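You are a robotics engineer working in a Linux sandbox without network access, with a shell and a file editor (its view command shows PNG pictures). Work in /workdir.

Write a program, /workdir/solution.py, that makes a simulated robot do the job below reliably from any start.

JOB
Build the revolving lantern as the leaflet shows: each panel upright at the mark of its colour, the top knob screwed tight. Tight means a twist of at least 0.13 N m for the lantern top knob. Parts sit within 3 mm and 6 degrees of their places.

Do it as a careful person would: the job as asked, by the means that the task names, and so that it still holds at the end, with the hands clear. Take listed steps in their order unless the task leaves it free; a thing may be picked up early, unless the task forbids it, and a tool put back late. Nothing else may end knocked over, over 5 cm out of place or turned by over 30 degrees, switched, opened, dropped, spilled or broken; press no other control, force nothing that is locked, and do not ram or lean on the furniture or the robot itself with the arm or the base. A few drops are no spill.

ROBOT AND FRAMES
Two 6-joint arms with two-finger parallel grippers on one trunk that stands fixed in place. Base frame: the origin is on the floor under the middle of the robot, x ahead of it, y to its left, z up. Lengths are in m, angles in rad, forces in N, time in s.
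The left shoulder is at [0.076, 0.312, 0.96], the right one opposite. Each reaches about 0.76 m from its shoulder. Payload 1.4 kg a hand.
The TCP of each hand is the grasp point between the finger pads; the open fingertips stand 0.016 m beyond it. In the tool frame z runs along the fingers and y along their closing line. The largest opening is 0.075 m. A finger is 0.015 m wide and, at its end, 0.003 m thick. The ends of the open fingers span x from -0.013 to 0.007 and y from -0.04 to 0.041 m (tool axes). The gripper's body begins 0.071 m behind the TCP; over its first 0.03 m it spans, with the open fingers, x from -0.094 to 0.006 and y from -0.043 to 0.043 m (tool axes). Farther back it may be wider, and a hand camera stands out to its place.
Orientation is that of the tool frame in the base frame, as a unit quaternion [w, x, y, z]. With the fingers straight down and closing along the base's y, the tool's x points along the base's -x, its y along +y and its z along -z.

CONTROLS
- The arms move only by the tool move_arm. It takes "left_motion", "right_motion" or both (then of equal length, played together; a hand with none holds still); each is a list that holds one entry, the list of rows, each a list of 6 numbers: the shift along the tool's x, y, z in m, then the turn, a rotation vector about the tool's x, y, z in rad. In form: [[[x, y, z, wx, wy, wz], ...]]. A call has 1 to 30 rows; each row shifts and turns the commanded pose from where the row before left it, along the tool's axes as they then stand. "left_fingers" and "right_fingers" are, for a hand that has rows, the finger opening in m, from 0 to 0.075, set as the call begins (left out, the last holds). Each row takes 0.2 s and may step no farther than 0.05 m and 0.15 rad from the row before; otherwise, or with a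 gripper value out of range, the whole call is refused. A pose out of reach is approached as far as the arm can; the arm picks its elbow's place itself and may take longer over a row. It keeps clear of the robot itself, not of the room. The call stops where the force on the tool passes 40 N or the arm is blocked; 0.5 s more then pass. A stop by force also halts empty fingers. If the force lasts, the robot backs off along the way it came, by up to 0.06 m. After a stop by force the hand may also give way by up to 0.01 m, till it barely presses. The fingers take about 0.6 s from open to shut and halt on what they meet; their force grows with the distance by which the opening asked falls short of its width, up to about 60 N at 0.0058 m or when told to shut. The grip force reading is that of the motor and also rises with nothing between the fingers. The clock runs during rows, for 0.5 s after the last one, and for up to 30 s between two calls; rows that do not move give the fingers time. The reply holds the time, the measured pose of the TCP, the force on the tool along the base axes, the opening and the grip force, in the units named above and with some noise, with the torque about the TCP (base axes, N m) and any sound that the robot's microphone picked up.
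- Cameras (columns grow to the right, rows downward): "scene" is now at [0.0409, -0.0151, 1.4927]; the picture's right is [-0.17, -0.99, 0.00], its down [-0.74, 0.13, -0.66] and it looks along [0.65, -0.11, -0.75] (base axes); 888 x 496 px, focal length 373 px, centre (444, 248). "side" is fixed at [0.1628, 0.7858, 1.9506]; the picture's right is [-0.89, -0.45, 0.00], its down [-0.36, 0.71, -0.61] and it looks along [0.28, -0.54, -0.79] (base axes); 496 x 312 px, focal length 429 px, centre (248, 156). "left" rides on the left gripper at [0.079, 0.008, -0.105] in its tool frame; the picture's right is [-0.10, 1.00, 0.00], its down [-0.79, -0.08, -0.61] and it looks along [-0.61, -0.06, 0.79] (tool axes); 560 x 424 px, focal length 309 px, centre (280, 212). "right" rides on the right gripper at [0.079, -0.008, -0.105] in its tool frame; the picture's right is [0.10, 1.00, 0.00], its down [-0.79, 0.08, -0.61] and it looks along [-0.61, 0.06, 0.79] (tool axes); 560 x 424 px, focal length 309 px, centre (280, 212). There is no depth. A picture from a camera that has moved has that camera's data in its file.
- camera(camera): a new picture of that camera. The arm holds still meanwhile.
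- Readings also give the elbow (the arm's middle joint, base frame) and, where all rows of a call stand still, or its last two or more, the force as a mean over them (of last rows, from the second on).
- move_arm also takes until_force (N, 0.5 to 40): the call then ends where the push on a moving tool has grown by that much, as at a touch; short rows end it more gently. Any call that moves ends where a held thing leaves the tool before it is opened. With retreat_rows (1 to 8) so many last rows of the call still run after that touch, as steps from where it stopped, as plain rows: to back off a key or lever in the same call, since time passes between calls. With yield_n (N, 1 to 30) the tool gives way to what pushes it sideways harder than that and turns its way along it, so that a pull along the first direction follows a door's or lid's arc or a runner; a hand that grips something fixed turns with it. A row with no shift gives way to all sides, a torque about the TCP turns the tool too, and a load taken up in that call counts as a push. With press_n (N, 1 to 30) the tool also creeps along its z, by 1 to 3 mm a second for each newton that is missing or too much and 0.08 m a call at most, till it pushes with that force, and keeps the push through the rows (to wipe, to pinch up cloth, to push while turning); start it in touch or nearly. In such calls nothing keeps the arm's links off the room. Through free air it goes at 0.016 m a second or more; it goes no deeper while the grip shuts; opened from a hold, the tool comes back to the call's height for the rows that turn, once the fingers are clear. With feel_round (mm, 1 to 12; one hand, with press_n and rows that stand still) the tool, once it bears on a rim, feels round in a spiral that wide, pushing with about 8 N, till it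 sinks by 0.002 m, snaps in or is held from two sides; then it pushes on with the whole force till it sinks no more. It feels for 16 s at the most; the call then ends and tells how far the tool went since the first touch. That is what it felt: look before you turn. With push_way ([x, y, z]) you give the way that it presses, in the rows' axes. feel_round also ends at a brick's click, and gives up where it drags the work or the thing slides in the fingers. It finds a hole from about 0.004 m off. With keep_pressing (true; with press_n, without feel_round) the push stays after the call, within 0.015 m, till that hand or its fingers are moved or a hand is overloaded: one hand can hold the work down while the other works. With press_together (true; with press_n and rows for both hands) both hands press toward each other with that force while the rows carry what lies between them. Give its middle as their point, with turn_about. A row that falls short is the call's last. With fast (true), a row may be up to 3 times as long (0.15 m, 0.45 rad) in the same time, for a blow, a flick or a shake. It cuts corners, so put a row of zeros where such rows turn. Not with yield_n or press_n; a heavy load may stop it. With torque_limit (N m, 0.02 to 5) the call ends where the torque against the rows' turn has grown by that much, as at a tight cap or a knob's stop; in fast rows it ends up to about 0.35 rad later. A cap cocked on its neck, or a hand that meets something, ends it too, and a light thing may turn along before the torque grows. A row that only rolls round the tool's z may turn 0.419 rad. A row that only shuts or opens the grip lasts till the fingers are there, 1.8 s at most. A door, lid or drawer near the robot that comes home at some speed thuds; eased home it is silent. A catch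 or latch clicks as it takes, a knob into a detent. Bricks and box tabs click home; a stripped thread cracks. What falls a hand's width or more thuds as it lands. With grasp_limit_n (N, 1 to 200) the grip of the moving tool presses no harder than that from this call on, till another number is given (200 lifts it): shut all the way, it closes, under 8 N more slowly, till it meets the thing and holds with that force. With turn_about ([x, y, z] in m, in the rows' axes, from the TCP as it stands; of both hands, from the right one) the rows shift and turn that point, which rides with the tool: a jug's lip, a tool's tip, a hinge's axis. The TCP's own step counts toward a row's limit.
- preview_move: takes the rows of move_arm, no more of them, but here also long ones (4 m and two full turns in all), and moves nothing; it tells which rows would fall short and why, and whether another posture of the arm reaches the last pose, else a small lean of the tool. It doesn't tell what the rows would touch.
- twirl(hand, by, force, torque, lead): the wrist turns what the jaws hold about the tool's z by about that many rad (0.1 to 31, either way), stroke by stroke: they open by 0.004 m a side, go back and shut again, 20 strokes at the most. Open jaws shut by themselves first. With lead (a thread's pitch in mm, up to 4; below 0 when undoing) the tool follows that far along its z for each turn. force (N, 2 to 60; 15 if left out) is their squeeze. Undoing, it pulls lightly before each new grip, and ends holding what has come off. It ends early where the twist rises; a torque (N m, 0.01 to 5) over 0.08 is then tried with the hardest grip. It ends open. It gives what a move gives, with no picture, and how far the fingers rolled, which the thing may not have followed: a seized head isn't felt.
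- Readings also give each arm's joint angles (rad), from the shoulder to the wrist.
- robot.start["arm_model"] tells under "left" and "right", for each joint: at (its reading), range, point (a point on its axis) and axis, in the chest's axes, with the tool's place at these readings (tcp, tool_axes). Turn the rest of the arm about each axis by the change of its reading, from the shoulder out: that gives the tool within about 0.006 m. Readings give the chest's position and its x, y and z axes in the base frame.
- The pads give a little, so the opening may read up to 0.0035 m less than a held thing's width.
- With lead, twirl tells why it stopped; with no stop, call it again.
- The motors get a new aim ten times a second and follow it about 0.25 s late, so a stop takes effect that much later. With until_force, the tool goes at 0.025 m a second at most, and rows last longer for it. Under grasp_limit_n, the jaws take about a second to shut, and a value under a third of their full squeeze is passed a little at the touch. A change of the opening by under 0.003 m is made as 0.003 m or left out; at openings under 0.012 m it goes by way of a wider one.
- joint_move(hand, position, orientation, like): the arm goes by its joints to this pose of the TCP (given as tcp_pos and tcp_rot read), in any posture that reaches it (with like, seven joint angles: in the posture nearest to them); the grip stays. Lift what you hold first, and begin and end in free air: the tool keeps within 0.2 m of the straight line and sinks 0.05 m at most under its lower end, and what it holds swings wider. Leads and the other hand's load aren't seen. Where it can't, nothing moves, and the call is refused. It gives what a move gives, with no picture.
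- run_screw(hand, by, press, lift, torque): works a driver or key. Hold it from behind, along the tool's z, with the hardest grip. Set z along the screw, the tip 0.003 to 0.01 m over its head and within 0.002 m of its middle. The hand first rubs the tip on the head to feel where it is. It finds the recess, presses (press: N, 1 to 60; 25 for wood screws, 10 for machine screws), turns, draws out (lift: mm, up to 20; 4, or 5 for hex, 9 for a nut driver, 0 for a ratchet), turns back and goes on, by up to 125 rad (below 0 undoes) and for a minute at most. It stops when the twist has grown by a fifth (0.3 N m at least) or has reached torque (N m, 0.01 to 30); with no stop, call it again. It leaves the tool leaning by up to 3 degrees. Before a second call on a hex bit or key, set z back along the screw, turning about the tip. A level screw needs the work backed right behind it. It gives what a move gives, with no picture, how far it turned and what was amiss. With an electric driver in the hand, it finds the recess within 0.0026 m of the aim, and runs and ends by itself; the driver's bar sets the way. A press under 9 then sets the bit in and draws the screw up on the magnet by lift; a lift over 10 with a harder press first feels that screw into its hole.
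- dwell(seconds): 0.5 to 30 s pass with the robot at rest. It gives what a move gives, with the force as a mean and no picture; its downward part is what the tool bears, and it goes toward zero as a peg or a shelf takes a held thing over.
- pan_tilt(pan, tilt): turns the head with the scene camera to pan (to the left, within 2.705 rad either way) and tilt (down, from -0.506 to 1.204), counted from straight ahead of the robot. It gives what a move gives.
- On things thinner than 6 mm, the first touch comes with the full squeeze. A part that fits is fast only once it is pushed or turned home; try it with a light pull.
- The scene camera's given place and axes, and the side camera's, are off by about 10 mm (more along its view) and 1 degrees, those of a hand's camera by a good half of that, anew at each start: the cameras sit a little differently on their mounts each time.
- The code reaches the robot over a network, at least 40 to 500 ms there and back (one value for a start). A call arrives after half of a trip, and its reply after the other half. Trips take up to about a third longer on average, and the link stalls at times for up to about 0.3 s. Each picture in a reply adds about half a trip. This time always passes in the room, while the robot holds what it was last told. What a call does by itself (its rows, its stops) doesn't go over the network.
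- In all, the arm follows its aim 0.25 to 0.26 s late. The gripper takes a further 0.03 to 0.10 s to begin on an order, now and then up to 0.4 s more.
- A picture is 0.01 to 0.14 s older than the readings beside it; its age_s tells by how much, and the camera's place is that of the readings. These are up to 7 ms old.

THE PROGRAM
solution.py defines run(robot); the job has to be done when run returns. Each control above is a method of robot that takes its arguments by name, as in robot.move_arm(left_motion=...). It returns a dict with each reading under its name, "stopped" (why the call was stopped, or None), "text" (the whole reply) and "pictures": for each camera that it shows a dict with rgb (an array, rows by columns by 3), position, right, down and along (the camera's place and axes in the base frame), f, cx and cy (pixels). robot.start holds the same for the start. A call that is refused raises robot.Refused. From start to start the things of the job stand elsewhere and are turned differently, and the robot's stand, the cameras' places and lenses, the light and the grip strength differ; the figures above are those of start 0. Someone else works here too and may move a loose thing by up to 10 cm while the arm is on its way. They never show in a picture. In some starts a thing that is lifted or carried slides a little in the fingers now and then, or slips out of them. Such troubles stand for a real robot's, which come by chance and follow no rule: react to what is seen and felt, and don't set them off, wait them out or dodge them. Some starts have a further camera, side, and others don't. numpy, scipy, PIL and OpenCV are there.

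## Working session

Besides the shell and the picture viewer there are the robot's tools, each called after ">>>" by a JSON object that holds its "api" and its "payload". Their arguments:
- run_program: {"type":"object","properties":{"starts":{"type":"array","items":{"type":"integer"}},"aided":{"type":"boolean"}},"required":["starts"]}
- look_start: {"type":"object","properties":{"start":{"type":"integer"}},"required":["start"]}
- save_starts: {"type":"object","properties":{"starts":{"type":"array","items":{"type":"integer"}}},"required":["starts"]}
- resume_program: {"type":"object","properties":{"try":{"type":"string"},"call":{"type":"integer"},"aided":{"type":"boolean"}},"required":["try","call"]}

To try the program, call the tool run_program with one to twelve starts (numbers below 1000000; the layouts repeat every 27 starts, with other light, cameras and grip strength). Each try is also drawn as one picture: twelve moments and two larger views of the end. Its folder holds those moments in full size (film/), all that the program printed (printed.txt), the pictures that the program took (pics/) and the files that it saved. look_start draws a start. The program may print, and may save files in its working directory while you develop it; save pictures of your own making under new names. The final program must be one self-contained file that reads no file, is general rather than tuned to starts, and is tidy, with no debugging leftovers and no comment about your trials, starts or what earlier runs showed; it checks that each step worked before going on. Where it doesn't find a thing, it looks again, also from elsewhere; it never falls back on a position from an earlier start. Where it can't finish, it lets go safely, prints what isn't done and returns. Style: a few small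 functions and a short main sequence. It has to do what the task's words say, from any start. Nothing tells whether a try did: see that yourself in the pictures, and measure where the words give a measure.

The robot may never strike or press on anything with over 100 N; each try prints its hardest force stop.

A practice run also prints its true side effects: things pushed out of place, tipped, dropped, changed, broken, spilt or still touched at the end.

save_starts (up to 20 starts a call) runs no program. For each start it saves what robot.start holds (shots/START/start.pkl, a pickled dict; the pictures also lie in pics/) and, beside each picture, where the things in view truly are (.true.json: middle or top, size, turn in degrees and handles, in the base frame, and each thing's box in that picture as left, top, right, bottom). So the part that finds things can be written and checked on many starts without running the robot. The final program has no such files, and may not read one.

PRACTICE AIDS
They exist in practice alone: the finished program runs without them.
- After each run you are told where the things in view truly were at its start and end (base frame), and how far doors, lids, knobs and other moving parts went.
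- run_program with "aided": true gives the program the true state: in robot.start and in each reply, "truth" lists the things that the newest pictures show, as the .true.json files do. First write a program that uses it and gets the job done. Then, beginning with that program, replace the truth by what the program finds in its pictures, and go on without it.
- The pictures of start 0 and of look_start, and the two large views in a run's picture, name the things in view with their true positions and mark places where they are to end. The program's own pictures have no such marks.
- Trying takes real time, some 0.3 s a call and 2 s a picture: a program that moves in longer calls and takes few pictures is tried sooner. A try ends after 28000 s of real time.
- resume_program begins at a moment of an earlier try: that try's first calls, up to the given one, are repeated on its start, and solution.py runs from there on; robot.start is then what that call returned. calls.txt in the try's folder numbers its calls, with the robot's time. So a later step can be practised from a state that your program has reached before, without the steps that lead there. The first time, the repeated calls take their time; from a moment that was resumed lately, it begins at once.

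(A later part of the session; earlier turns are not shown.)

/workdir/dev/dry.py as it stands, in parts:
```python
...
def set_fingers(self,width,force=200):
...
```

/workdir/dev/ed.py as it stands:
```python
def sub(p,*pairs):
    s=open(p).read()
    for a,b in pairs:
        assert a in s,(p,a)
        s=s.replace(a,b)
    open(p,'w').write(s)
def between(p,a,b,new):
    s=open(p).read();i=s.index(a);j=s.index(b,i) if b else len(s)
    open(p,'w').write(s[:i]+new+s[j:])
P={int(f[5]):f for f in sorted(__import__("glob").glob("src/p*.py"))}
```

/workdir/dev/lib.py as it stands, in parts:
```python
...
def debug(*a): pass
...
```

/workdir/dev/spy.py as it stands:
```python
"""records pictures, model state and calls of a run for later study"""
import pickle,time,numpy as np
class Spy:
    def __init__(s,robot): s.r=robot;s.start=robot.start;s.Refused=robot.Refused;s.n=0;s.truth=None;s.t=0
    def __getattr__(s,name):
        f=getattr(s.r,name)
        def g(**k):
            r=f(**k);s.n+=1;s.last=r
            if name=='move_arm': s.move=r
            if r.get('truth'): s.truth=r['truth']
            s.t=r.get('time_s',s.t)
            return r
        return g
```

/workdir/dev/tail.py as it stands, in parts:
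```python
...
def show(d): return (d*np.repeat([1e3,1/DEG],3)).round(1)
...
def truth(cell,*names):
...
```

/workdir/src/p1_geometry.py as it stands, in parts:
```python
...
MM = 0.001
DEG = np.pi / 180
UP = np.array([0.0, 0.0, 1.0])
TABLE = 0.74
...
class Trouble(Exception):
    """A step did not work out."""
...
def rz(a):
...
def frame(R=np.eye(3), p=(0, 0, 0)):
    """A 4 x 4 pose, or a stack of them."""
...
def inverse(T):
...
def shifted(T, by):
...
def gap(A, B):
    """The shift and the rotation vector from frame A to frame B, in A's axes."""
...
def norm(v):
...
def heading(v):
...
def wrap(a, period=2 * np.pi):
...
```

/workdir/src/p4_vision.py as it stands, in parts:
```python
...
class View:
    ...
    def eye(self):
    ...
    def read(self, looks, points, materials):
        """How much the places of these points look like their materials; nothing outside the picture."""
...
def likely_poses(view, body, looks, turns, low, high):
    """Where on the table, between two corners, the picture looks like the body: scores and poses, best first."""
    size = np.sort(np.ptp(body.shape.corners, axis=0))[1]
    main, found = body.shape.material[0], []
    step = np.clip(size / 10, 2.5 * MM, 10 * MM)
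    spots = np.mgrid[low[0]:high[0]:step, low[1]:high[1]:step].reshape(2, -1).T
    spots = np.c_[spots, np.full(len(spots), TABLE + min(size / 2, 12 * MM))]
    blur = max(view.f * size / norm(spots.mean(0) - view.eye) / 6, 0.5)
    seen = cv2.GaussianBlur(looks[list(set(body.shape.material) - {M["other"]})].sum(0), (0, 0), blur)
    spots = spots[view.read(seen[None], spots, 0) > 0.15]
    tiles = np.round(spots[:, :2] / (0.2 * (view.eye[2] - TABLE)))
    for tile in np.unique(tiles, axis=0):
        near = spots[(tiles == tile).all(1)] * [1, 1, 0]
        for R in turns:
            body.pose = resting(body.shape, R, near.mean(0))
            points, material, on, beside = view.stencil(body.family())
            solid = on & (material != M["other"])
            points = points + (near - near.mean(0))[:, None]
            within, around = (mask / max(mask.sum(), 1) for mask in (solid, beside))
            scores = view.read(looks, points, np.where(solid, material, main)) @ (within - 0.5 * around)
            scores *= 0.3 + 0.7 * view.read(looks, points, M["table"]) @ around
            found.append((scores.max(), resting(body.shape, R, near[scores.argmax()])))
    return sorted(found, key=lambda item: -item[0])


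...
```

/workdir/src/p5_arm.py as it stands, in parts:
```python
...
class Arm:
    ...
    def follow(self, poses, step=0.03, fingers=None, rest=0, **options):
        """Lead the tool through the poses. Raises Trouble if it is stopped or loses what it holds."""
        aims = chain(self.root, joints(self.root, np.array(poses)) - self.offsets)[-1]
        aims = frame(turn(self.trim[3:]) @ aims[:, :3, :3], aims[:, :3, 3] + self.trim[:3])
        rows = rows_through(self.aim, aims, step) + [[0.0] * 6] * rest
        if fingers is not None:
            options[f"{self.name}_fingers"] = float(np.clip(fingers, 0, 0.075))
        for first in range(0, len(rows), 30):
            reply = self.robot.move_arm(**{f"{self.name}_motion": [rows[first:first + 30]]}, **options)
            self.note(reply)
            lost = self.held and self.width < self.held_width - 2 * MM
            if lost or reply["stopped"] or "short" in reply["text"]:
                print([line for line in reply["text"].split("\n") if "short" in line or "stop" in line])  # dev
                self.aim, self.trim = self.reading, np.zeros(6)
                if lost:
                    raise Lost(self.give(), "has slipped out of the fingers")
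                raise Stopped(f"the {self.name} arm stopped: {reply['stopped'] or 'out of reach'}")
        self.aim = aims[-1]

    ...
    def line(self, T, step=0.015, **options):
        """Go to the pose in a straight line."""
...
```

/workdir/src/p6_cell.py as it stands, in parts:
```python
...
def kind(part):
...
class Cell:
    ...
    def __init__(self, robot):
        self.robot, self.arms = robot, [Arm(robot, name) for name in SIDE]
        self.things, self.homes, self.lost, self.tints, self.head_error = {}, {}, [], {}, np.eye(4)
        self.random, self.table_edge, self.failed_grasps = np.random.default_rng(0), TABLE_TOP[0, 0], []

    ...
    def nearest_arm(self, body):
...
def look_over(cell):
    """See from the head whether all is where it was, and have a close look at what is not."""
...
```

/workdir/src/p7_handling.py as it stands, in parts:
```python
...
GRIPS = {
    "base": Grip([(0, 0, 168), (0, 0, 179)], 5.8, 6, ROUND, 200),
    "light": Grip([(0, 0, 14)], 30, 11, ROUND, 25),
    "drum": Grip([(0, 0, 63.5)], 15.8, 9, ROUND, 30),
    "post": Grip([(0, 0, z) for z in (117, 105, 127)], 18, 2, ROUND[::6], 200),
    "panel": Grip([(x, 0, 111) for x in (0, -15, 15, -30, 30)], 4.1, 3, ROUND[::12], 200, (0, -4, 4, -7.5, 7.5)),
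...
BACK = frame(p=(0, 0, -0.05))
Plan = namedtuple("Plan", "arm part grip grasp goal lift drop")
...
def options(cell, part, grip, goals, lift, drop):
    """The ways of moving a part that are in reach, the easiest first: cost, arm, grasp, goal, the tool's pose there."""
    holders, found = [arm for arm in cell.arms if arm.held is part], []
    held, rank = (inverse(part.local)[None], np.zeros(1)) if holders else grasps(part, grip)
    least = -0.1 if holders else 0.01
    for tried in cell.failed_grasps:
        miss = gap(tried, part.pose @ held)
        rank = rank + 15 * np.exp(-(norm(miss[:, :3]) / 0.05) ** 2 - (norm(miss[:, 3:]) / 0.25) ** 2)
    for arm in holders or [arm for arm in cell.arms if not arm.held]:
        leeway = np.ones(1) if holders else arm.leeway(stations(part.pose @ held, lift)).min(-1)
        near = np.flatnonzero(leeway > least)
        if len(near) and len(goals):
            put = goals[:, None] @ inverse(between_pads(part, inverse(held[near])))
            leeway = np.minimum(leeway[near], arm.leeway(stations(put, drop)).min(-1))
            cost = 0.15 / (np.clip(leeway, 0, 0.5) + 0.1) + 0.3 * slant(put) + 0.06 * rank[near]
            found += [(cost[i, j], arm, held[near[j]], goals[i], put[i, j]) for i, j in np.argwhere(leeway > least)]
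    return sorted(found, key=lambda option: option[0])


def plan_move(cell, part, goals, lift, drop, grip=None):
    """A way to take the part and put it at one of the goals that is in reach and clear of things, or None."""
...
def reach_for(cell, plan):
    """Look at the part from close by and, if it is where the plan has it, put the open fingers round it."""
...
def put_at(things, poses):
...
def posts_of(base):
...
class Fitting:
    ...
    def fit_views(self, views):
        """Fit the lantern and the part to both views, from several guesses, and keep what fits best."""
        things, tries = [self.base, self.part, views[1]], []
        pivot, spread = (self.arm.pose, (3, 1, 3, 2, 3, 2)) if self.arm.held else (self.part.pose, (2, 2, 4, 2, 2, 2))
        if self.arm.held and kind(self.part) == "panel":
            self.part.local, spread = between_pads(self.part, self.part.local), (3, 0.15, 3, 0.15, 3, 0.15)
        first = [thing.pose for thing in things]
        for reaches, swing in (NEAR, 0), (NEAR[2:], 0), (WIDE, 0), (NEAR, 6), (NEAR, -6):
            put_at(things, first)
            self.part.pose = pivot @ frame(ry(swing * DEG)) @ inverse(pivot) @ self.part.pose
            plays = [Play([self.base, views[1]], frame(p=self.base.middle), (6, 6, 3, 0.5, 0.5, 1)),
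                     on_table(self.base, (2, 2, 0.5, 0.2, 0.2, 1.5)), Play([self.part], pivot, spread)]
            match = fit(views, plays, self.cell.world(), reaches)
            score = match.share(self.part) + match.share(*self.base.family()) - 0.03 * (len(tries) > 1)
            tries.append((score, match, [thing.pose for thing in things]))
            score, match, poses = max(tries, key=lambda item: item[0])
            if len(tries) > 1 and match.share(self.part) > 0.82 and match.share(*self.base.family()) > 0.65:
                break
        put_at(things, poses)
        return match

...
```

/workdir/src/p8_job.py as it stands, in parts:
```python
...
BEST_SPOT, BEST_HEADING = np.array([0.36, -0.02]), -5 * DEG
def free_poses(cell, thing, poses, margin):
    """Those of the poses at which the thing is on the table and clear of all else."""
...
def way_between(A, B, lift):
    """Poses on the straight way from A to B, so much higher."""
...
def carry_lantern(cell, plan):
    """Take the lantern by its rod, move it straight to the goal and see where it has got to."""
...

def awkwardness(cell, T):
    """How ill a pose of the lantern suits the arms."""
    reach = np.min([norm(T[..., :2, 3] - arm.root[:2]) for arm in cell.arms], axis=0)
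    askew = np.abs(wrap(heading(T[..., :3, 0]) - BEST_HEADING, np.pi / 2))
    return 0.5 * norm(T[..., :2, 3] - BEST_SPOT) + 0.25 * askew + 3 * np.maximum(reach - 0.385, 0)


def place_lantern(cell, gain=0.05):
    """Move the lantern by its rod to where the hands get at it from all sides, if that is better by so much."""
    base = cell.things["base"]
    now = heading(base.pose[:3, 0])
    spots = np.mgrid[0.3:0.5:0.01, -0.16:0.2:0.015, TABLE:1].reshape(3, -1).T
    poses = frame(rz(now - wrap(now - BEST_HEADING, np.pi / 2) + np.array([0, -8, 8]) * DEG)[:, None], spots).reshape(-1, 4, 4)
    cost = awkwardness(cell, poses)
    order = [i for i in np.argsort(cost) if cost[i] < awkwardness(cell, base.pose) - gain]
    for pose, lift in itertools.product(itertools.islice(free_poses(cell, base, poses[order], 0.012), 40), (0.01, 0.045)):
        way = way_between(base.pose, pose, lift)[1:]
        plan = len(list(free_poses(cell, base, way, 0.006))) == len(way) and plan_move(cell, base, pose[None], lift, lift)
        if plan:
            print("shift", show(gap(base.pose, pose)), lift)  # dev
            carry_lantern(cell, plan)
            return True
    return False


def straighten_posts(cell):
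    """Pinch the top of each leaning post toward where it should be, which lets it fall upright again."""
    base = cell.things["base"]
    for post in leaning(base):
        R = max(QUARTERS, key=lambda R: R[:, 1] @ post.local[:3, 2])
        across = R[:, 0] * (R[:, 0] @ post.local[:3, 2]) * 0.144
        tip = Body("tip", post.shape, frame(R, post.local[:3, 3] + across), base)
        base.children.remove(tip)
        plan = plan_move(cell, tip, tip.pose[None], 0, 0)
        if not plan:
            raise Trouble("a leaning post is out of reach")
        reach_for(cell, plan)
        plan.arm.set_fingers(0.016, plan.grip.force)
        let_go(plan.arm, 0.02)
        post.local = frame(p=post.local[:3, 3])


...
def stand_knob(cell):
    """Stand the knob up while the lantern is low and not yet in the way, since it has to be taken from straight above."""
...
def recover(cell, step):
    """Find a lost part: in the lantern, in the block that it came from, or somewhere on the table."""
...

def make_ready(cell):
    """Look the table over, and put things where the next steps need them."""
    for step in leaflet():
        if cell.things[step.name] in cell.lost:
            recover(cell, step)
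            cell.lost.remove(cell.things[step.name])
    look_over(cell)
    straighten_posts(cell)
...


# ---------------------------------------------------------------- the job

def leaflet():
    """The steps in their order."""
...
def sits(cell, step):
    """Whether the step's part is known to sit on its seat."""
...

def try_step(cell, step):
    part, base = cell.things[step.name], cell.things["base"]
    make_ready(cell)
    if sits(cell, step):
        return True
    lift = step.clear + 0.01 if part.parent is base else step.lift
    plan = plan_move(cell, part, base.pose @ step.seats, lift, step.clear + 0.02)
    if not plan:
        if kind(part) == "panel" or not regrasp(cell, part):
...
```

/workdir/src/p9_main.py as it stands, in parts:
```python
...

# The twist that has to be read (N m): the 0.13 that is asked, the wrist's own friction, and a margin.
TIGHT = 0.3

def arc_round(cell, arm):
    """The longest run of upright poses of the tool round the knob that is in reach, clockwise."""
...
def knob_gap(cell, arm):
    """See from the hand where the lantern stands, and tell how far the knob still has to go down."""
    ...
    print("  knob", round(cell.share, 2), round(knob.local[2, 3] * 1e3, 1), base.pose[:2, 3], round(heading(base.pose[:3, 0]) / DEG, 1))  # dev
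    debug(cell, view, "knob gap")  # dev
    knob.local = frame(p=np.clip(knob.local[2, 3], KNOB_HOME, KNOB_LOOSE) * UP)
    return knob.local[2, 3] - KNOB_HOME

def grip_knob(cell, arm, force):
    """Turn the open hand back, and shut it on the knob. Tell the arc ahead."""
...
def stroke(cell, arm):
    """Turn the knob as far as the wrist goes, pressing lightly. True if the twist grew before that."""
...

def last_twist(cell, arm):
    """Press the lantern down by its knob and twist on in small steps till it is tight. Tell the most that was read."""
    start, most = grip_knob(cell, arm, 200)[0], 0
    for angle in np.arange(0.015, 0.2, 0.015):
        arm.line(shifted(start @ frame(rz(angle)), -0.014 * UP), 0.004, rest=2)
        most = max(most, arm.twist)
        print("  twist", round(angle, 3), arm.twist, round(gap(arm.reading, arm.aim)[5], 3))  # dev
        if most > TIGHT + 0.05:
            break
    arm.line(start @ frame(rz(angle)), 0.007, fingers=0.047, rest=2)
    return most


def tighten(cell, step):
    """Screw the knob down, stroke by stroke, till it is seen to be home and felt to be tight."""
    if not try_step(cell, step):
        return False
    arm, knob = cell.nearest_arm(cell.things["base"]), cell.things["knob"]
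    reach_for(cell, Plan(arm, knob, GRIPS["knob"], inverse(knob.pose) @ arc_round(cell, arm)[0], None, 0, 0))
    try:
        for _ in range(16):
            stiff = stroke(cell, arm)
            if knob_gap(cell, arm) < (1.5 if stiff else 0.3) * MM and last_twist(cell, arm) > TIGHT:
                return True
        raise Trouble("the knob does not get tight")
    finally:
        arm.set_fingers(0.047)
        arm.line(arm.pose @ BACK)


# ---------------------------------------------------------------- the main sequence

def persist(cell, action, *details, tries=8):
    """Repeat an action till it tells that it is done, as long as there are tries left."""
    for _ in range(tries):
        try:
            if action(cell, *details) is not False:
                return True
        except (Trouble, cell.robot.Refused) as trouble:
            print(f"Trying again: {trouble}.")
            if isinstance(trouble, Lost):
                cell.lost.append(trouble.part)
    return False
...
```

```bash
cd /workdir/dev; OMP_NUM_THREADS=1 python3 /tmp/map.py '[0,5,21,22]'; cat mock.py; cat build.py tail.py
```

```text
layout 0 x 0.38 awk
-0.20      0.09   -   0.58l 0.38l 0.51l 0.79r 0.44r 0.48r 0.96r 0.06s
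-0.16      0.07 1.14l 0.48l 0.36l 0.46l 0.70r 0.45r 0.48r 0.89r 0.06s
-0.12      0.05 0.77l 0.41l 0.35l 0.41l 0.63r 0.45r 0.53r 0.91r 0.06s
-0.08      0.05 0.55l 0.38l 0.33l 0.38l 0.74r 0.45r 0.54r 0.91r 0.06s
-0.04      0.10 0.43l 0.35l 0.31l 0.35l 0.76r 0.48r 0.59r 0.91r 0.06s
 0.00      0.18 0.38l 0.34l 0.31l 0.34l 0.77r 0.52r 0.70r 0.91r 0.06s
 0.04 free 0.12 0.36l 0.33l 0.31l 0.33l 0.80r 0.55r 0.91r 0.98r 0.06s
 0.08 free 0.07 0.35l 0.32l 0.31l 0.33l 0.98r 0.63r 0.96r 0.98r 0.07s
 0.12 free 0.07 0.33l 0.31l 0.31l 0.33l 1.28r 0.75r   -   1.10r 0.06s
 0.16      0.09 0.33l 0.30l 0.31l 0.33l 1.87r 0.90r   -   1.21r 0.06s
 0.20      0.11 0.31l 0.30l 0.31l 0.33l   -   0.90r   -   1.48r 0.06s
layout 5 x 0.45 awk
-0.20      0.15 1.11l 0.45l 0.60l 0.76r 0.62r 0.98r 0.66r 0.99r 0.06s
-0.16      0.17 0.67l 0.41l 0.51l 0.74r 0.62r 0.73r 0.55r 0.99r 0.06s
-0.12      0.20 0.54l 0.38l 0.47l 0.59r 0.63r 0.63r 0.54r 1.00r 0.06s
-0.08      0.24 0.45l 0.35l 0.43l 0.54l 0.66r 0.64r 0.51r 1.00r 0.06s
-0.04 free 0.30 0.41l 0.33l 0.39l 0.49l 0.70r 0.64r 0.50r 1.00r 0.06s
 0.00 free 0.37 0.38l 0.33l 0.36l 0.46l 0.76r 0.67r 0.50r 1.01r 0.06s
 0.04 free 0.31 0.35l 0.30l 0.35l 0.41l 0.97r 0.77r 0.51r 1.04r 0.06s
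 0.08 free 0.26 0.35l 0.30l 0.33l 0.38l 1.33r 0.92r 0.54r 1.09r 0.06s
 0.12      0.22 0.33l 0.30l 0.31l 0.35l   -   1.06r 0.58r 1.21r 0.06s
 0.16      0.19 0.33l 0.30l 0.30l 0.35l   -   1.98r 0.63r 1.47r 0.06s
 0.20      0.17 0.33l 0.30l 0.30l 0.34l   -     -   0.73r   -   0.07s
layout 21 x 0.45 awk
-0.20      0.15 0.49r 0.45l 0.81l   -   0.67r 0.97r 0.66r 1.01r 0.07s
-0.16 free 0.17 0.49r 0.41l 0.58l   -   0.74r 0.76r 0.58r 1.01r 0.06s
-0.12 free 0.19 0.46l 0.38l 0.46l 1.00l 0.74r 0.67r 0.59r 1.01r 0.06s
-0.08 free 0.24 0.43l 0.35l 0.43l 0.64l 0.84r 0.76r 0.57r 1.07r 0.06s
-0.04 free 0.29 0.41l 0.33l 0.38l 0.51l 0.98r 0.98r 0.57r 1.07r 0.06s
 0.00 free 0.36 0.37l 0.33l 0.36l 0.46l 1.17r 1.02l 0.57r 1.15r 0.06s
 0.04      0.30 0.35l 0.32l 0.35l 0.41l 2.04r 1.03l 0.64r 1.15r 0.07s
 0.08      0.25 0.35l 0.32l 0.33l 0.38l   -   1.14l 0.64r 1.30r 0.06s
 0.12      0.21 0.33l 0.32l 0.32l 0.35l   -     -   0.74r 1.82r 0.06s
 0.16      0.18 0.33l 0.32l 0.32l 0.35l   -     -   1.04r   -   0.06s
 0.20      0.17 0.33l 0.32l 0.32l 0.34l   -     -   1.63r   -   0.06s
layout 22 x 0.44 awk
-0.20      0.12   -   0.78l 0.43l 0.56l 1.08l 0.47r 0.59r 1.34r 0.06s
-0.16      0.14   -   0.53l 0.39l 0.51l 0.77l 0.48r 0.59r 1.29r 0.06s
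-0.12      0.17 1.20l 0.46l 0.37l 0.46l 0.77l 0.48r 0.62l 1.27r 0.06s
-0.08      0.21 0.69l 0.43l 0.35l 0.41l 0.79l 0.48r 0.62l 1.29r 0.06s
-0.04      0.27 0.55l 0.38l 0.33l 0.38l 0.84l 0.53r 0.70l 1.33r 0.06s
 0.00      0.34 0.44l 0.36l 0.33l 0.36l 0.88l 0.55r 0.73l 1.38r 0.06s
 0.04      0.28 0.41l 0.35l 0.33l 0.34l 0.91l 0.56l 0.85l 1.59r 0.05s
 0.08 free 0.23 0.38l 0.34l 0.33l 0.33l 0.91l 0.58l 1.04l   -   0.06s
 0.12 free 0.19 0.35l 0.33l 0.33l 0.33l 1.67l 0.66l 1.30l   -   0.06s
 0.16      0.16 0.35l 0.33l 0.33l 0.33l   -   0.68l 1.60l   -   0.06s
 0.20      0.14 0.33l 0.33l 0.33l 0.33l   -   0.78l 1.65l   -   0.06s
from lib import *
class Dummy: pass
def cell_for(s):
    r=Dummy();r.start=pickle.load(open(f'/workdir/shots/{s}/start.pkl','rb'))
    c=Cell(r);k=0
    B=truth_bodies(s)
    for b in B:
        if b.name=='post': k+=1;b.name=f'post {k}'
        c.things[b.name]=b
    for b in B:
        if b.name.startswith('post'): b.attach(c.things['stand'])
        if b.name in MARKS: b.attach(c.things['rack'])
    for a in c.arms: a.stand_at(chain(a.root,a.parking)[-1]);a.aim=a.reading
    return c
"""python3 dev/build.py [dev]: write solution.py from src/; with dev, a frozen copy that prints and saves what it sees"""
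import glob,sys,re
dev=len(sys.argv)>1
head='''"""Build the revolving lantern.

The program finds the kit by fitting models of its parts to the pictures, and calibrates the arms by the lantern's base.
One hand then fits part after part in the leaflet's order while the other hand's camera watches, and at last the knob
is screwed down till it is seen to be home and felt to be tight.
"""
'''
parts=[''.join(l for l in open(f) if dev or not l.rstrip().endswith('# dev')).strip('\n') for f in sorted(glob.glob('/workdir/src/p*.py'))]
s=head+'\n\n\n'.join(parts)+'\n'
if dev: s+=open('/workdir/dev/tail.py').read()
compile(s,'solution.py','exec');open('/workdir/solution.py','w').write(s);print(len(s.split('\n')),'lines, longest',max(map(len,s.split('\n'))))

import os,sys,time,pickle
sys.path.insert(0,'/workdir/dev')
from spy import Spy
np.set_printoptions(precision=4,suppress=True,linewidth=170)
def show(d): return (d*np.repeat([1e3,1/DEG],3)).round(1)
NAMES={'lantern base':'base','battery tea light':'light','paper fish drum':'drum','grooved post':'post','carp panel':'red','moon panel':'yellow','lotus panel':'green','boat panel':'blue','lantern roof':'roof','lantern top knob':'knob','slotted block':'rack','post block':'stand'}
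def debug(cell,views,label):
    r=cell.robot
    for view in (views if isinstance(views,list) else [views]):
        n=len(r.shots);r.shots.append(label)
        os.makedirs('v',exist_ok=True)
        pickle.dump(dict(label=f'{n} {label} call {r.n}',jpg=cv2.imencode('.png',view.image.astype(np.uint8))[1],f=view.f,pose=view.pose,tint=view.table_tint,truth=r.truth,bodies=[(b.name,b.pose,b.parent.name if b.parent else None) for b in cell.things.values()],arms=[(a.q,a.width,a.mount) for a in cell.arms],offsets=[a.offsets for a in cell.arms]),open(f'v/{n:03d}.pkl','wb'))
        open('views.txt','a').write(f'{n} {label} call {r.n}\n')
def truth(cell,*names):
    base=[t for t in cell.robot.truth or [] if t['name']=='lantern base']
    for t in cell.robot.truth or []:
        if NAMES.get(t['name']) in names and base:
            d=(np.array(t['centre'])-base[0]['centre'])@rz(base[0]['yaw']*DEG)*1e3
            if norm(d[:2])<130: print('  TRUE',NAMES[t['name']],d[:2].round() if t is not base[0] else t['centre'],t['yaw']-base[0]['yaw']*(t is not base[0]),t.get('tilt'),(np.array(t.get('foot_top_z'))*1e3-740).round())
_run,_persist=run,persist
def persist(cell,action,*details,**k):
    ok=_persist(cell,action,*details,**k);r=cell.robot
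    if details: truth(cell,'base',details[0].name,'post'*(details[0].name=='post 4'))
    print(f'== {action.__name__} {details[0].name if details else ""} {"ok" if ok else "FAILED"}: call {r.n}, view {len(r.shots)}, {r.t:.0f} s, cpu {time.process_time():.0f}')
    return ok
def run(robot):
    r=Spy(robot);r.shots=[]
    import builtins,io
    log=open('log.txt','w',buffering=1);real=builtins.print
    def both(*a,**k):
        real(*a,**k,file=log)
        if str(a[0] if a else '').startswith(('Trying','Not done','The lantern')): real(*a,**k)
    globals()['print']=both
    _run(r)
```

```bash
cd /workdir; ls runs | tail -5; grep -n "stroke\|twist\|  knob" runs/030_start32/log.txt | tail -50; grep -n "twist" runs/02[6-9]*/log.txt | cut -c1-100 | tail -60
```

```text
029_start44
030_start32
030_start37
030_start39
030_start43
190:  knob 0.81 171.4 [0.4187 0.085 ] -4.1
191:  knob 0.86 172.1 [0.418  0.0866] -4.0
192:  stroke 31 0.03 [ -2.   -1.1 186.7]
193:  knob 0.84 171.3 [0.4189 0.0852] -4.1
194:  knob 0.9 171.7 [0.418  0.0851] -4.3
195:  stroke 31 0.07 [  0.7   1.9 187.3]
196:  knob 0.85 170.6 [0.4178 0.0837] -4.3
197:  knob 0.86 171.3 [0.4179 0.0853] -4.4
198:  stroke 31 0.1 [  1.    1.7 186.5]
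199:  knob 0.84 170.4 [0.4172 0.0836] -4.4
200:  knob 0.87 170.4 [0.4188 0.086 ] -4.3
201:  stroke 31 0.09 [  0.2   1.6 185.8]
202:  knob 0.84 169.8 [0.4177 0.0839] -4.2
203:  knob 0.88 170.0 [0.4177 0.0853] -4.5
204:  stroke 31 0.1 [  0.2   1.1 185.5]
205:  knob 0.85 169.0 [0.418 0.084] -4.5
206:  knob 0.92 169.4 [0.4176 0.0856] -4.4
208:  stroke 31 -0.05 [ -3.8  -1.4 187.9]
209:  knob 0.81 167.2 [0.4166 0.0854] -3.5
210:  knob 0.89 169.1 [0.4164 0.0845] -3.3
211:  twist 0.015 0.09 0.014
212:  twist 0.03 0.17 0.028
213:  twist 0.045 0.2 0.033
214:  twist 0.06 0.21 0.031
215:  twist 0.075 0.18 0.03
216:  twist 0.09 0.23 0.035
217:  twist 0.105 0.24 0.034
218:  twist 0.12 0.25 0.031
219:  twist 0.135 0.22 0.029
220:  twist 0.15 0.25 0.036
221:  twist 0.165 0.26 0.037
222:  twist 0.18 0.26 0.036
223:  twist 0.195 0.27 0.036
224:  knob 0.88 168.8 [0.4167 0.0844] -3.9
226:  stroke 31 -0.11 [ -0.1   0.1 188.5]
227:  knob 0.91 169.2 [0.4169 0.086 ] -3.6
228:  knob 0.87 168.6 [0.417  0.0869] -3.7
229:  twist 0.015 0.13 0.029
230:  twist 0.03 0.24 0.043
231:  twist 0.045 0.22 0.051
232:  twist 0.06 0.2 0.05
233:  twist 0.075 0.23 0.048
234:  twist 0.09 0.26 0.049
235:  twist 0.105 0.28 0.049
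236:  twist 0.12 0.15 0.045
237:  twist 0.135 0.19 0.046
238:  twist 0.15 0.26 0.046
239:  twist 0.165 0.3 0.054
240:  twist 0.18 0.31 0.057
241:  twist 0.195 0.25 0.049grep: runs/02[6-9]*/log.txt: No such file or directory
```

```bash
cd /workdir; cp -r src old/src_f; cat > /tmp/e1.py <<'EOF'
import sys;sys.path.insert(0,'dev')
from ed import *
between(P[8],'def place_lantern','def straighten_posts','''def hardship(cell, T):
    """How near their limits the arms would have to fit the posts and panels to come, were the lantern at this pose."""
    total = 0
    for n, step in enumerate(step for step in leaflet() if not sits(cell, step)):
        part = cell.things[step.name]
        if kind(part) in ("post", "panel"):
            ways = options(cell, part, GRIPS[kind(part)], T @ step.seats, step.lift, step.clear + 0.02)
            total += (0.3 if n else 1) * (0.2 * np.clip(ways[0][0] - 1.05, 0, 1) if ways else 0.5)
    return total


def allows(cell, step, T):
    """Whether the lantern at this pose would let the step be done; small parts can always be brought nearer."""
    base = cell.things["base"]
    if kind(cell.things[step.name]) not in ("post", "panel") or sits(cell, step):
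        return True
    before, base.pose = base.pose, T
    plan, base.pose = plan_step(cell, step), before
    return bool(plan)


def better_places(cell, step):
    """Free poses for the lantern that are much better than its present one for this step and the next, best first."""
    base = cell.things["base"]
    now, gain = heading(base.pose[:3, 0]), 0.1 if posts_of(base) else 0.05
    bar = awkwardness(cell, base.pose) + hardship(cell, base.pose) - gain if allows(cell, step, base.pose) else np.inf
    turns = np.array([0, -8, 8, -90, 90, 180]) * DEG - wrap(now - BEST_HEADING, np.pi / 2)
    spots = np.mgrid[max(cell.table_edge + 0.076, 0.3):0.5:0.014, -0.21:0.22:0.015, TABLE:1].reshape(3, -1).T
    poses = frame(rz(now + turns)[:, None], spots)
    cost = (awkwardness(cell, poses) + 0.03 * np.abs(turns[:, None])).ravel()
    free = [(cost[i], poses.reshape(-1, 4, 4)[i]) for i in np.argsort(cost) if cost[i] < bar]
    cost = {T.tobytes(): c for c, T in free}
    free = list(itertools.islice(free_poses(cell, base, [T for _, T in free], 0.012), 240))
    ranked = sorted(((cost[T.tobytes()] + hardship(cell, T), T) for T in free[:30] + free[30::3]), key=lambda item: item[0])
    return (T for cost, T in ranked[:50] if cost < bar and allows(cell, step, T))


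def place_lantern(cell, step):
    """Move the lantern by its rod to a better place, if there is one. True if it is moved."""
    base = cell.things["base"]
    for pose in better_places(cell, step):
        for lift in (0.01, 0.045):
            way = way_between(base.pose, pose, lift)[1:]
            plan = len(list(free_poses(cell, base, way, 0.006))) == len(way) and plan_move(cell, base, pose[None], lift, lift)
            if plan:
                print("shift", show(gap(base.pose, pose)), lift)  # dev
                carry_lantern(cell, plan)
                return True
    return False


''')
between(P[8],'def make_ready','# ---------------------------------------------------------------- the job','''def make_ready(cell, step):
    """Look the table over, and put things where this step and the next ones need them."""
    for other in leaflet():
        if cell.things[other.name] in cell.lost:
            recover(cell, other)
            cell.lost.discard(cell.things[other.name])
    look_over(cell)
    straighten_posts(cell)
    if not any(arm.held for arm in cell.arms):
        all(stand_knob(cell) for _ in range(4))
        all(place_lantern(cell, step) for _ in range(2))


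''')
sub(P[8],('''def try_step(cell, step):
    part, base = cell.things[step.name], cell.things["base"]
    make_ready(cell)
    if sits(cell, step):
        return True
    lift = step.clear + 0.01 if part.parent is base else step.lift
    plan = plan_move(cell, part, base.pose @ step.seats, lift, step.clear + 0.02)
''','''def plan_step(cell, step):
    part, base = cell.things[step.name], cell.things["base"]
    lift = step.clear + 0.01 if part.parent is base else step.lift
    return plan_move(cell, part, base.pose @ step.seats, lift, step.clear + 0.02)


def try_step(cell, step):
    """One try at a step of the leaflet. True if the part then sits on its seat."""
    make_ready(cell, step)
    if sits(cell, step):
        return True
    part, plan = cell.things[step.name], plan_step(cell, step)
'''))
sub(P[6],("self.things, self.homes, self.lost, self.tints, self.head_error = {}, {}, [], {}, np.eye(4)","self.things, self.homes, self.lost, self.tints, self.head_error = {}, {}, set(), {}, np.eye(4)"))
sub(P[9],("cell.lost.append(trouble.part)","cell.lost.add(trouble.part)"))
EOF
python3 /tmp/e1.py; grep -n "lost" src/*.py dev/*.py | grep -v "^src/p5"; cat src/p1_geometry.py | sed -n 1,113p
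```

```text
src/p6_cell.py:32:        self.things, self.homes, self.lost, self.tints, self.head_error = {}, {}, set(), {}, np.eye(4)
src/p8_job.py:170:    """Find a lost part: in the lantern, in the block that it came from, or somewhere on the table."""
src/p8_job.py:186:        if cell.things[other.name] in cell.lost:
src/p8_job.py:188:            cell.lost.discard(cell.things[other.name])
src/p9_main.py:96:                cell.lost.add(trouble.part)
import itertools
from collections import namedtuple

import cv2
import numpy as np
from scipy.optimize import least_squares
from scipy.sparse.csgraph import dijkstra
from scipy.spatial import ConvexHull, cKDTree
from scipy.spatial.transform import Rotation

MM = 0.001
DEG = np.pi / 180
UP = np.array([0.0, 0.0, 1.0])
TABLE = 0.74
SIDE = {"left": 1, "right": -1}


class Trouble(Exception):
    """A step did not work out."""


class Stopped(Trouble):
    """An arm did not get to the end of its move."""


class Lost(Trouble):
    """A part is not where it should be, and has to be looked for."""

    def __init__(self, part, what):
        super().__init__(f"the {part.name} {what}")
        self.part = part


# ---------------------------------------------------------------- frames

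def turn(vector):
    return Rotation.from_rotvec(np.reshape(vector, (-1, 3))).as_matrix().reshape(np.shape(vector) + (3,))


def rx(a):
    return turn(np.multiply.outer(a, [1, 0, 0]))


def ry(a):
    return turn(np.multiply.outer(a, [0, 1, 0]))


def rz(a):
    return turn(np.multiply.outer(a, UP))


def frame(R=np.eye(3), p=(0, 0, 0)):
    """A 4 x 4 pose, or a stack of them."""
    T = np.zeros(np.broadcast_shapes(np.shape(R)[:-2], np.shape(p)[:-1]) + (4, 4))
    T[..., :3, :3], T[..., :3, 3], T[..., 3, 3] = R, p, 1
    return T


def inverse(T):
    return np.linalg.inv(T)


def apply(T, points):
    points = np.asarray(points)
    return points @ T[..., :3, :3].swapaxes(-1, -2) + (T[..., None, :3, 3] if points.ndim > 1 else T[..., :3, 3])


def shifted(T, by):
    return frame(T[..., :3, :3], T[..., :3, 3] + by)


def nudge(d):
    """The frame that a shift and a rotation vector lead to."""
    return frame(turn(d[..., 3:]), d[..., :3])


def gap(A, B):
    """The shift and the rotation vector from frame A to frame B, in A's axes."""
    D = inverse(A) @ B
    shift = D[..., :3, 3]
    return np.concatenate([shift, Rotation.from_matrix(D[..., :3, :3].reshape(-1, 3, 3)).as_rotvec().reshape(shift.shape)], -1)


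def norm(v):
    return np.linalg.norm(v, axis=-1)


def unit(v):
    return v / (norm(v)[..., None] + 1e-12)


def heading(v):
    return np.arctan2(v[..., 1], v[..., 0])


def wrap(a, period=2 * np.pi):
    return (a + period / 2) % period - period / 2


def lean(T):
    """How far the frame's z axis is from upright."""
    return np.arccos(np.clip(T[..., 2, 2], -1, 1))


def upright(T):
    """The frame turned the shortest way so that its z axis points up."""
    return frame(turn(unit(np.cross(T[:3, 2], UP)) * lean(T)) @ T[:3, :3], T[:3, 3])


def degrees(*span):
    return np.arange(*span) * DEG
```

```bash
cd /workdir; cat > /tmp/e2.py <<'EOF'
import sys;sys.path.insert(0,'dev')
from ed import *
between(P[8],'def awkwardness','def hardship','''def awkwardness(cell, T):
    """How ill a pose of the lantern suits the arms, the turn that it takes to get there included."""
    reach = np.min([norm(T[..., :2, 3] - arm.root[:2]) for arm in cell.arms], axis=0)
    askew = np.abs(wrap(heading(T[..., :3, 0]) - BEST_HEADING, np.pi / 2))
    turned = np.abs(gap(cell.things["base"].pose, T)[..., 5])
    return 0.5 * norm(T[..., :2, 3] - BEST_SPOT) + 0.25 * askew + 0.03 * turned + 3 * np.maximum(reach - 0.385, 0)


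''')
between(P[8],'    poses = frame(rz(now + turns)[:, None], spots)\n','def place_lantern','''    poses = frame(rz(now + turns)[:, None], spots).reshape(-1, 4, 4)
    cost = awkwardness(cell, poses)
    free = list(itertools.islice(free_poses(cell, base, poses[np.argsort(cost)[:(cost < bar).sum()]], 0.012), 240))
    ranked = sorted(((awkwardness(cell, T) + hardship(cell, T), T) for T in free[:30] + free[30::3]), key=first)
    return (T for cost, T in ranked[:50] if cost < bar and allows(cell, step, T))


''')
sub(P[8],('''    if not any(arm.held for arm in cell.arms):
        all(stand_knob(cell) for _ in range(4))
        all(place_lantern(cell, step) for _ in range(2))
''','''    if not any(arm.held for arm in cell.arms):
        repeat(4, stand_knob, cell)
        repeat(2, place_lantern, cell, step)
'''),('def make_ready(','''def repeat(times, action, *details):
    """Do an action again and again, till it tells that there was nothing to do."""
    for _ in range(times):
        if not action(*details):
            return


def make_ready('''))
sub(P[1],('def degrees(*span):','''def first(item):
    return item[0]


def degrees(*span):'''))
import re
for n in P:
    s=open(P[n]).read()
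    s=s.replace('key=lambda item: item[0]','key=first').replace('key=lambda option: option[0]','key=first').replace('key=lambda item: -item[0])','key=first, reverse=True)')
    open(P[n],'w').write(s)
sub(P[5],('for first in range(0, len(rows), 30):','for start in range(0, len(rows), 30):'),('rows[first:first + 30]','rows[start:start + 30]'))
sub(P[7],('first = [thing.pose for thing in things]','before = [thing.pose for thing in things]'),('put_at(things, first)','put_at(things, before)'))

between(P[9],'# The twist that has','def arc_round','''# Twists as they are read (N m), the wrist's own friction included: one that is well over the 0.13 that is asked,
# one that will do where the whole lantern turns along, and one that shows that the knob has begun to bear.
TIGHT, ENOUGH, BEARING = 0.42, 0.27, 0.19


''')
between(P[9],'def last_twist','# ---------------------------------------------------------------- the main','''def last_twist(cell, arm):
    """Press the lantern down by its knob and twist on in small steps. Tell the most that was read."""
    arc, most = grip_knob(cell, arm, 200), 0
    for angle in np.arange(0.03, min(0.61, 7.5 * DEG * (len(arc) - 1)), 0.03):
        arm.line(shifted(arc[0] @ frame(rz(angle)), -0.014 * UP), 0.004, rest=2)
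        most = max(most, arm.twist)
        print("  twist", round(angle, 3), arm.twist, round(gap(arm.reading, arm.aim)[5], 3))  # dev
        if most > TIGHT:
            break
    arm.line(arc[0] @ frame(rz(angle)), 0.007, fingers=0.047, rest=2)
    return most


def twist_home(cell, arm):
    """Twist the knob on for as long as it bears. True once it is felt to be tight."""
    base = cell.things["base"]
    for _ in range(5):
        before, most = base.pose, last_twist(cell, arm)
        home = knob_gap(cell, arm) < 1.5 * MM
        if home and (most > TIGHT or most > ENOUGH and gap(base.pose, before)[5] > 4 * DEG):
            return True
        if most < BEARING:
            break
    return False


def tighten(cell, step):
    """Screw the knob down, stroke by stroke, till it is seen to be home and felt to be tight."""
    if not try_step(cell, step):
        return False
    arm, knob = cell.nearest_arm(cell.things["base"]), cell.things["knob"]
    reach_for(cell, Plan(arm, knob, GRIPS["knob"], inverse(knob.pose) @ arc_round(cell, arm)[0], None, 0, 0))
    try:
        for _ in range(450 // len(arc_round(cell, arm))):
            stiff = stroke(cell, arm)
            if knob_gap(cell, arm) < (1.8 if stiff else 0.3) * MM and twist_home(cell, arm):
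                return True
        raise Trouble("the knob does not get tight")
    finally:
        arm.set_fingers(0.047)
        arm.line(arm.pose @ BACK)


''')
sub(P[9],('''    debug(cell, view, "knob gap")  # dev
''','''    debug(cell, view, "knob gap")  # dev
    truth(cell, "base", "knob")  # dev
'''))
EOF
python3 /tmp/e2.py; grep -n "\bfirst\b" src/*.py | grep -v '"""' ; cat dev/lib.py | head -40
```

```text
src/p1_geometry.py:110:def first(item):
src/p4_vision.py:265:    return sorted(found, key=first, reverse=True)
src/p4_vision.py:279:            best = max(best, (np.sqrt(share * score), body.pose), key=first)
src/p7_handling.py:3:# How a part is held: at which points (the best first), how wide it is there, how far beyond the TCP the point lies
src/p7_handling.py:74:    return sorted(found, key=first)
src/p7_handling.py:189:        post.local = frame(max(tries, key=first)[1][:3, :3], before[:3, 3])
src/p7_handling.py:246:            score, match, poses = max(tries, key=first)
src/p8_job.py:81:    ranked = sorted(((awkwardness(cell, T) + hardship(cell, T), T) for T in free[:30] + free[30::3]), key=first)
import glob,sys,pickle,json,time
def debug(*a): pass
def show(d): return (d*np.repeat([1e3,1/DEG],3)).round(1)
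for _f in sorted(glob.glob('/workdir/src/p*.py')): exec(compile(open(_f).read(),_f,'exec'))
from sheet import sheet
np.set_printoptions(precision=4,suppress=True,linewidth=170)
def draw(view,bodies,others=[],S=1,flip=True,box=None,creases=True):
    im=cv2.resize(view.image.astype(np.uint8),None,fx=S,fy=S,interpolation=cv2.INTER_CUBIC)
    for b in bodies:
        o=Outline(view,[b],[x for x in bodies+others if x is not b],creases)
        for p in o.pixels:
            x,y=(p*S).astype(int);im[y:y+2,x:x+2]=(255,0,255)
    if box is not None:
        x,y,w=[int(v*S) for v in box];im=im[max(y,0):y+w,max(x,0):x+w]
    return np.ascontiguousarray(im[::-1,::-1] if flip else im)
PAL=np.array([(90,160,160),(200,30,30),(170,130,70),(110,60,40),(255,160,0),(255,255,255),(255,255,0),(0,200,0),(0,0,255),(60,60,60),(255,0,255)],np.uint8)
def classes(view,flip=True):
    im=PAL[view.looks.argmax(0)];return np.ascontiguousarray(im[::-1,::-1] if flip else im)
NAMES={'lantern base':'base','battery tea light':'light','paper fish drum':'drum','grooved post':'post','carp panel':'red','moon panel':'yellow','lotus panel':'green','boat panel':'blue','lantern roof':'roof','lantern top knob':'knob','slotted block':'rack','post block':'stand'}
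def truth_bodies(s):
    T={}
    for f in glob.glob(f'/workdir/shots/{s%27}/pics/*.true.json')+glob.glob(f'/workdir/shots/{s%27+27}/pics/*.true.json'):
        for t in json.load(open(f))['things']: T[(t['name'],tuple(t['centre']))]=t
    out=[]
    for (n,c),t in sorted(T.items()):
        R=rz(t['yaw']*DEG);n=NAMES[n]
        if n=='knob': R=R@ry(-np.pi/2)
        out.append(Body(n,SHAPES[n],frame(R,np.array(c)-R@SHAPES[n].middle)))
    return out
```

```bash
cd /workdir; grep -n "roof\|Trying" runs/030_start37/log.txt | grep -v "^[0-9]*: \[" | cut -c1-150 | tail -40; tail -32 runs/030_start37/views.txt; cat dev/tile.py; cat src/p3_parts.py
```

```text
2:Trying again: the base is not to be seen where it was.
8: inspect roof True 0.99 [ -2.7  10.5 -11.6   2.    1.5   0.2]
24:Trying again: the left arm stopped: out of reach.
30:Trying again: the right arm stopped: out of reach.
71:Trying again: the post 1 does not go in.
144:Trying again: a post leans.
172: reach roof left tilt 30 change [-9.   2.6  9.3 -0.8 -2.3  0.6] 0.96
174:Trying again: a post leans.
176:Trying again: the roof has slipped out of the fingers.
177: inspect roof False 0.17 [ 0. -0.  0. -0.  0. -0.]
178: inspect roof True 0.74 [-31.7  -3.    2.3  -5.4  -4.9  -7.6]
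180: inspect roof True 0.96 [ 0.4  1.1 21.3  0.1 -1.2  0.2]
182:regrasp roof left 5 5 lean 0 [0.36 0.5 ] True
183: reach roof left tilt 5 change [-0.  0. -0. -0. -0. -0.] 0.42
184: inspect roof False 0.49 [ 12.1 -10.3   2.6  -0.   -0.1   0.1]
185: inspect roof True 0.96 [-1.   1.5 21.8  0.3 -0.  -0.2]
186:Trying again: the roof is not where it was.
188: inspect roof True 0.54 [  3.9 -10.4  11.9  -2.4  -0.8   0.8]
189:regrasp roof left 0 2 lean 0 [0.36 0.5 ] True
190: reach roof left tilt 0 change [-0.  0.  0. -0. -0. -0.] 0.47
191: inspect roof True 0.98 [ 0.   9.5 18.8  2.3  0.7 -0.4]
192:Trying again: the roof is not where it was.
194: reach roof left tilt 15 change [-0.  0.  0.  0. -0.  0.] 0.27
195: inspect roof True 0.54 [ 3.1 -9.5 12.5 -2.3 -0.6  0.7]
196:Trying again: the roof is not where it was.
198:regrasp roof left 5 6 lean 0 [0.36 0.5 ] False
199: reach roof left tilt 5 change [ 0. -0.  0.  0.  0. -0.] 0.37
200: inspect roof True 0.99 [-4.1  9.8 18.5  2.4  0.6 -0.9]
201:Trying again: the roof is not where it was.
203:regrasp roof left 15 15 lean 0 [0.36 0.5 ] True
204: reach roof left tilt 15 change [-0.  0.  0.  0.  0.  0.] 0.38
205: inspect roof True 0.98 [ 1.2 -0.9 21.8 -0.1  0.   0.3]
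206:Trying again: the roof is not where it was.
208: reach roof left tilt 15 change [ 0.  0.  0. -0. -0. -0.] 0.26
209: inspect roof True 0.94 [-0.1 -0.3 21.2  0.1 -0.2  0.2]
210:Trying again: the roof is not where it was.
212:== try_step roof FAILED: call 742, view 202, 1546 s, cpu 260
214:Not done: fitting roof, fitting knob, tightening the knob.
170 sight red call 650
171 sight red call 662
172 sight red call 662
173 look over call 666
174 reach roof call 668
175 watch call 679
176 sight roof call 682
177 sight roof call 682
178 inspect roof call 687
179 inspect roof call 689
180 look over call 691
181 inspect roof call 693
182 reach tip call 696
183 reach roof call 705
184 inspect roof call 707
185 inspect roof call 709
186 look over call 712
187 inspect roof call 714
188 reach roof call 716
189 inspect roof call 718
190 look over call 720
191 reach roof call 722
192 inspect roof call 724
193 look over call 726
194 reach roof call 728
195 inspect roof call 730
196 look over call 732
197 reach roof call 734
198 inspect roof call 736
199 look over call 738
200 reach roof call 740
201 inspect roof call 742
"""python3 tile.py RUN START|- n,n,n [x,y,w]: the program's views with the model drawn in"""
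from lib import *
def tile(ims,cols=3,w=600,out='/tmp/a.jpg'):
    ims=[cv2.imread(f) if isinstance(f,str) else f for f in ims]
    ims=[cv2.resize(i,(w,int(i.shape[0]*w/i.shape[1])),interpolation=cv2.INTER_AREA) for i in ims]
    h=max(i.shape[0] for i in ims);ims=[np.pad(i,((0,h-i.shape[0]),(0,0),(0,0))) for i in ims]
    while len(ims)%cols: ims.append(ims[0]*0)
    cv2.imwrite(out,np.vstack([np.hstack(ims[i:i+cols]) for i in range(0,len(ims),cols)]),[1,90])
def rundir(run,s='-'): return glob.glob(f'/workdir/runs/{int(run):03d}_start'+(s if s!='-' else '*'))[0]
def scene(d,n):
    from mock import cell_for
    k=pickle.load(open(f'{d}/v/{int(n):03d}.pkl','rb'));rgb=cv2.imdecode(k['jpg'],1)
    v=View(dict(rgb=rgb,f=k['f'],cx=rgb.shape[1]/2,cy=rgb.shape[0]/2),k['pose'],k['tint'])
    c=cell_for(0);c.things={n:Body(n,SHAPES[n.split()[0]],T) for n,T,p in k['bodies'] if n.split()[0] in SHAPES}
    for a,(q,w,m) in zip(c.arms,k['arms']): a.width=w;a.mount=m;a.stand_at(chain(a.root,q)[-1])
    for n,T,p in k['bodies']:
        if p in c.things: c.things[n].attach(c.things[p])
    return k,v,c
if __name__=='__main__':
    d=rundir(*sys.argv[1:3]);ims=[]
    for n in sys.argv[3].split(','):
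        k,v,c=scene(d,n);S=2;box=None
        if len(sys.argv)>4:
            name,w=sys.argv[4].split(',')[:2];w=int(w);S=max(2,round(600/w));z=float((sys.argv[4].split(',')+[0])[2])
            p=v.project(apply(c.things[name].pose,np.array([0,0,z*MM])));box=(*np.clip(p-w/2,0,v.size-w),w)
        im=draw(v,list(c.things.values()),[b for a in c.arms for b in a.bodies()],S=S,flip=v.size[0]<600,box=box)[...,::-1].copy()
        cv2.putText(im,k['label'],(5,25),0,0.8,(0,255,255),2);ims.append(im)
    cols=min(len(ims),3) if len(ims)!=4 else 2
    tile(ims,cols,min({1:1120,2:800,3:600}[cols],ims[0].shape[1]))
# ---------------------------------------------------------------- the kit and the arm (mm; z = 0 at a part's foot)

MARKS = {"yellow": 0, "green": 1, "blue": 2, "red": 3}


def base_shape():
    solids = [box("red", (0, 76, 76), (22, 76, 76)), disc(22, 16, (0, -26)),
              lathe("brass", (22, 2.9), (178, 2.9), (179.5, 1.8)), lathe("brass", (106.6, 6.9), (109.8, 6.9))]
    for colour, k in MARKS.items():
        flats = (patch("other", 22, 5.3, 5.3, (56, 56)), patch("white", 22, 5.9, 30.1, (68, 0)),
                 patch(colour, 22.1, 3.9, 28.1, (68, 0)))
        solids += [quarter(flat, k) for flat in flats]
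    return Shape(solids, 4 * MM, 4 * MM)


def roof_shape():
    holes = (patch("other", 9, 5.6, 5.6, (56, 56)), patch("other", 9, 16, 16, (28, 28)))
    return Shape([box("red", (0, 73, 73), (9, 73, 73)), lathe("red", (9, 11.9), (24, 11.9)), disc(24, 3.6)]
                 + [quarter(hole, k) for hole in holes for k in range(4)], 4 * MM)


def post_shape():
    rail = "wood", np.vstack([box("wood", (19, 3.1, 3.1), (129, 3.1, 3.1), at=(5.9, 5.9))[1],
                              box("wood", (15, 2.9, 2.9), (133, 2.9, 2.9), at=(6.1, 6.1))[1]])
    core = box("wood", (0, 3.3, 3.3), (2.5, 4.95, 4.95), (145.5, 4.95, 4.95), (148, 3.3, 3.3))
    return Shape([core] + [quarter(rail, k) for k in range(4)], skin=4 * MM)


def panel_shape(colour):
    faces = [box(colour, (6.3, 44.2, 0.02), (112.7, 44.2, 0.02), at=(0, side * 2.07)) for side in (-1, 1)]
    return Shape([box("wood", (0, 50.5, 2.05), (119, 50.5, 2.05))] + faces, 3 * MM)


def finger_shape(side):
    a, b, c = (6.08, 2.36, 16), (5.35, -0.1, 16), (-4.87, -0.1, 16.2)
    d, e, f = (7.0, 6.77, -12.32), (-14.6, -0.2, 5.4), (7.0, 0.3, -12.32)
    root = [(7.95, 20.69, -48), (-60.48, 2.38, -48), (7.95, 3, -48)]
    return Shape([("grey", np.array(points) * [1, side, 1] * MM) for points in ([a, b, c, d, e, f], [d, e, f] + root)],
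                 1 * MM, 4 * MM)


def palm_shape(side):
    camera = box("grey", (-11, 11, 12), (11, 11, 12))[1] @ ry(38 * DEG)
    return Shape([box("grey", (-101, 50, 44), (-70, 50, 44), at=(-44, 0)),
                  box("grey", (-70, 48, 30), (-56, 48, 30), at=(-42, 0)),
                  lathe("grey", (-200, 36), (-101, 32), at=(-44, 0), sides=8),
                  box("grey", (-121, 42, 5), (-109, 42, 5), at=(28, 6 * side)),
                  ("grey", camera + np.array([91, 9 * side, -121]) * MM)], 20 * MM, 8 * MM)


def link_shape(material, length, half_width):
    return Shape([box(material, (-40, half_width, half_width), (length + 40, half_width, half_width))], 0.1, 18 * MM)


SHAPES = {
    "base": base_shape(), "roof": roof_shape(), "post": post_shape(),
    "light": Shape([lathe("white", (0, 15), (17, 15)), lathe("brass", (17, 2), (22, 3.6), (31, 0.6))], 2 * MM, 4 * MM),
    "drum": Shape([lathe("white", (0, 40), (52, 40)), lathe("wood", (52, 7.9), (68, 7.9))], 3 * MM),
    "knob": Shape([lathe("brass", (0, 11), (2, 12.6), (15.7, 12.6), (20.5, 6.6)),
                   lathe("brass", (20.5, 6.6), (24.7, 7.7), (33, 0.8))], 1.5 * MM, 3 * MM),
    "stand": Shape([box("block", (0, 100, 40), (24, 100, 40))], 5 * MM, 6 * MM),
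    "rack": Shape([box("block", (0, 65, 100), (26, 65, 100))], 5 * MM, 6 * MM),
    "leaflet": Shape([("white", np.vstack([box("white", (0, 1.5, 210))[1], box("white", (260, 1.5, 210), at=(158, 0))[1]]))],
                     10 * MM, 10 * MM),
    **{colour: panel_shape(colour) for colour in [*MARKS, "other"]},
}
FINGERS = {side: finger_shape(side) for side in (1, -1)}
KNUCKLE = Shape([box("grey", (-70, 48, 12), (-48, 48, 12), at=(-41, 0))], 20 * MM, 8 * MM)
LINKS = [link_shape("white", 264, 40), link_shape("white", 252, 36), link_shape("grey", 70, 48)]
```

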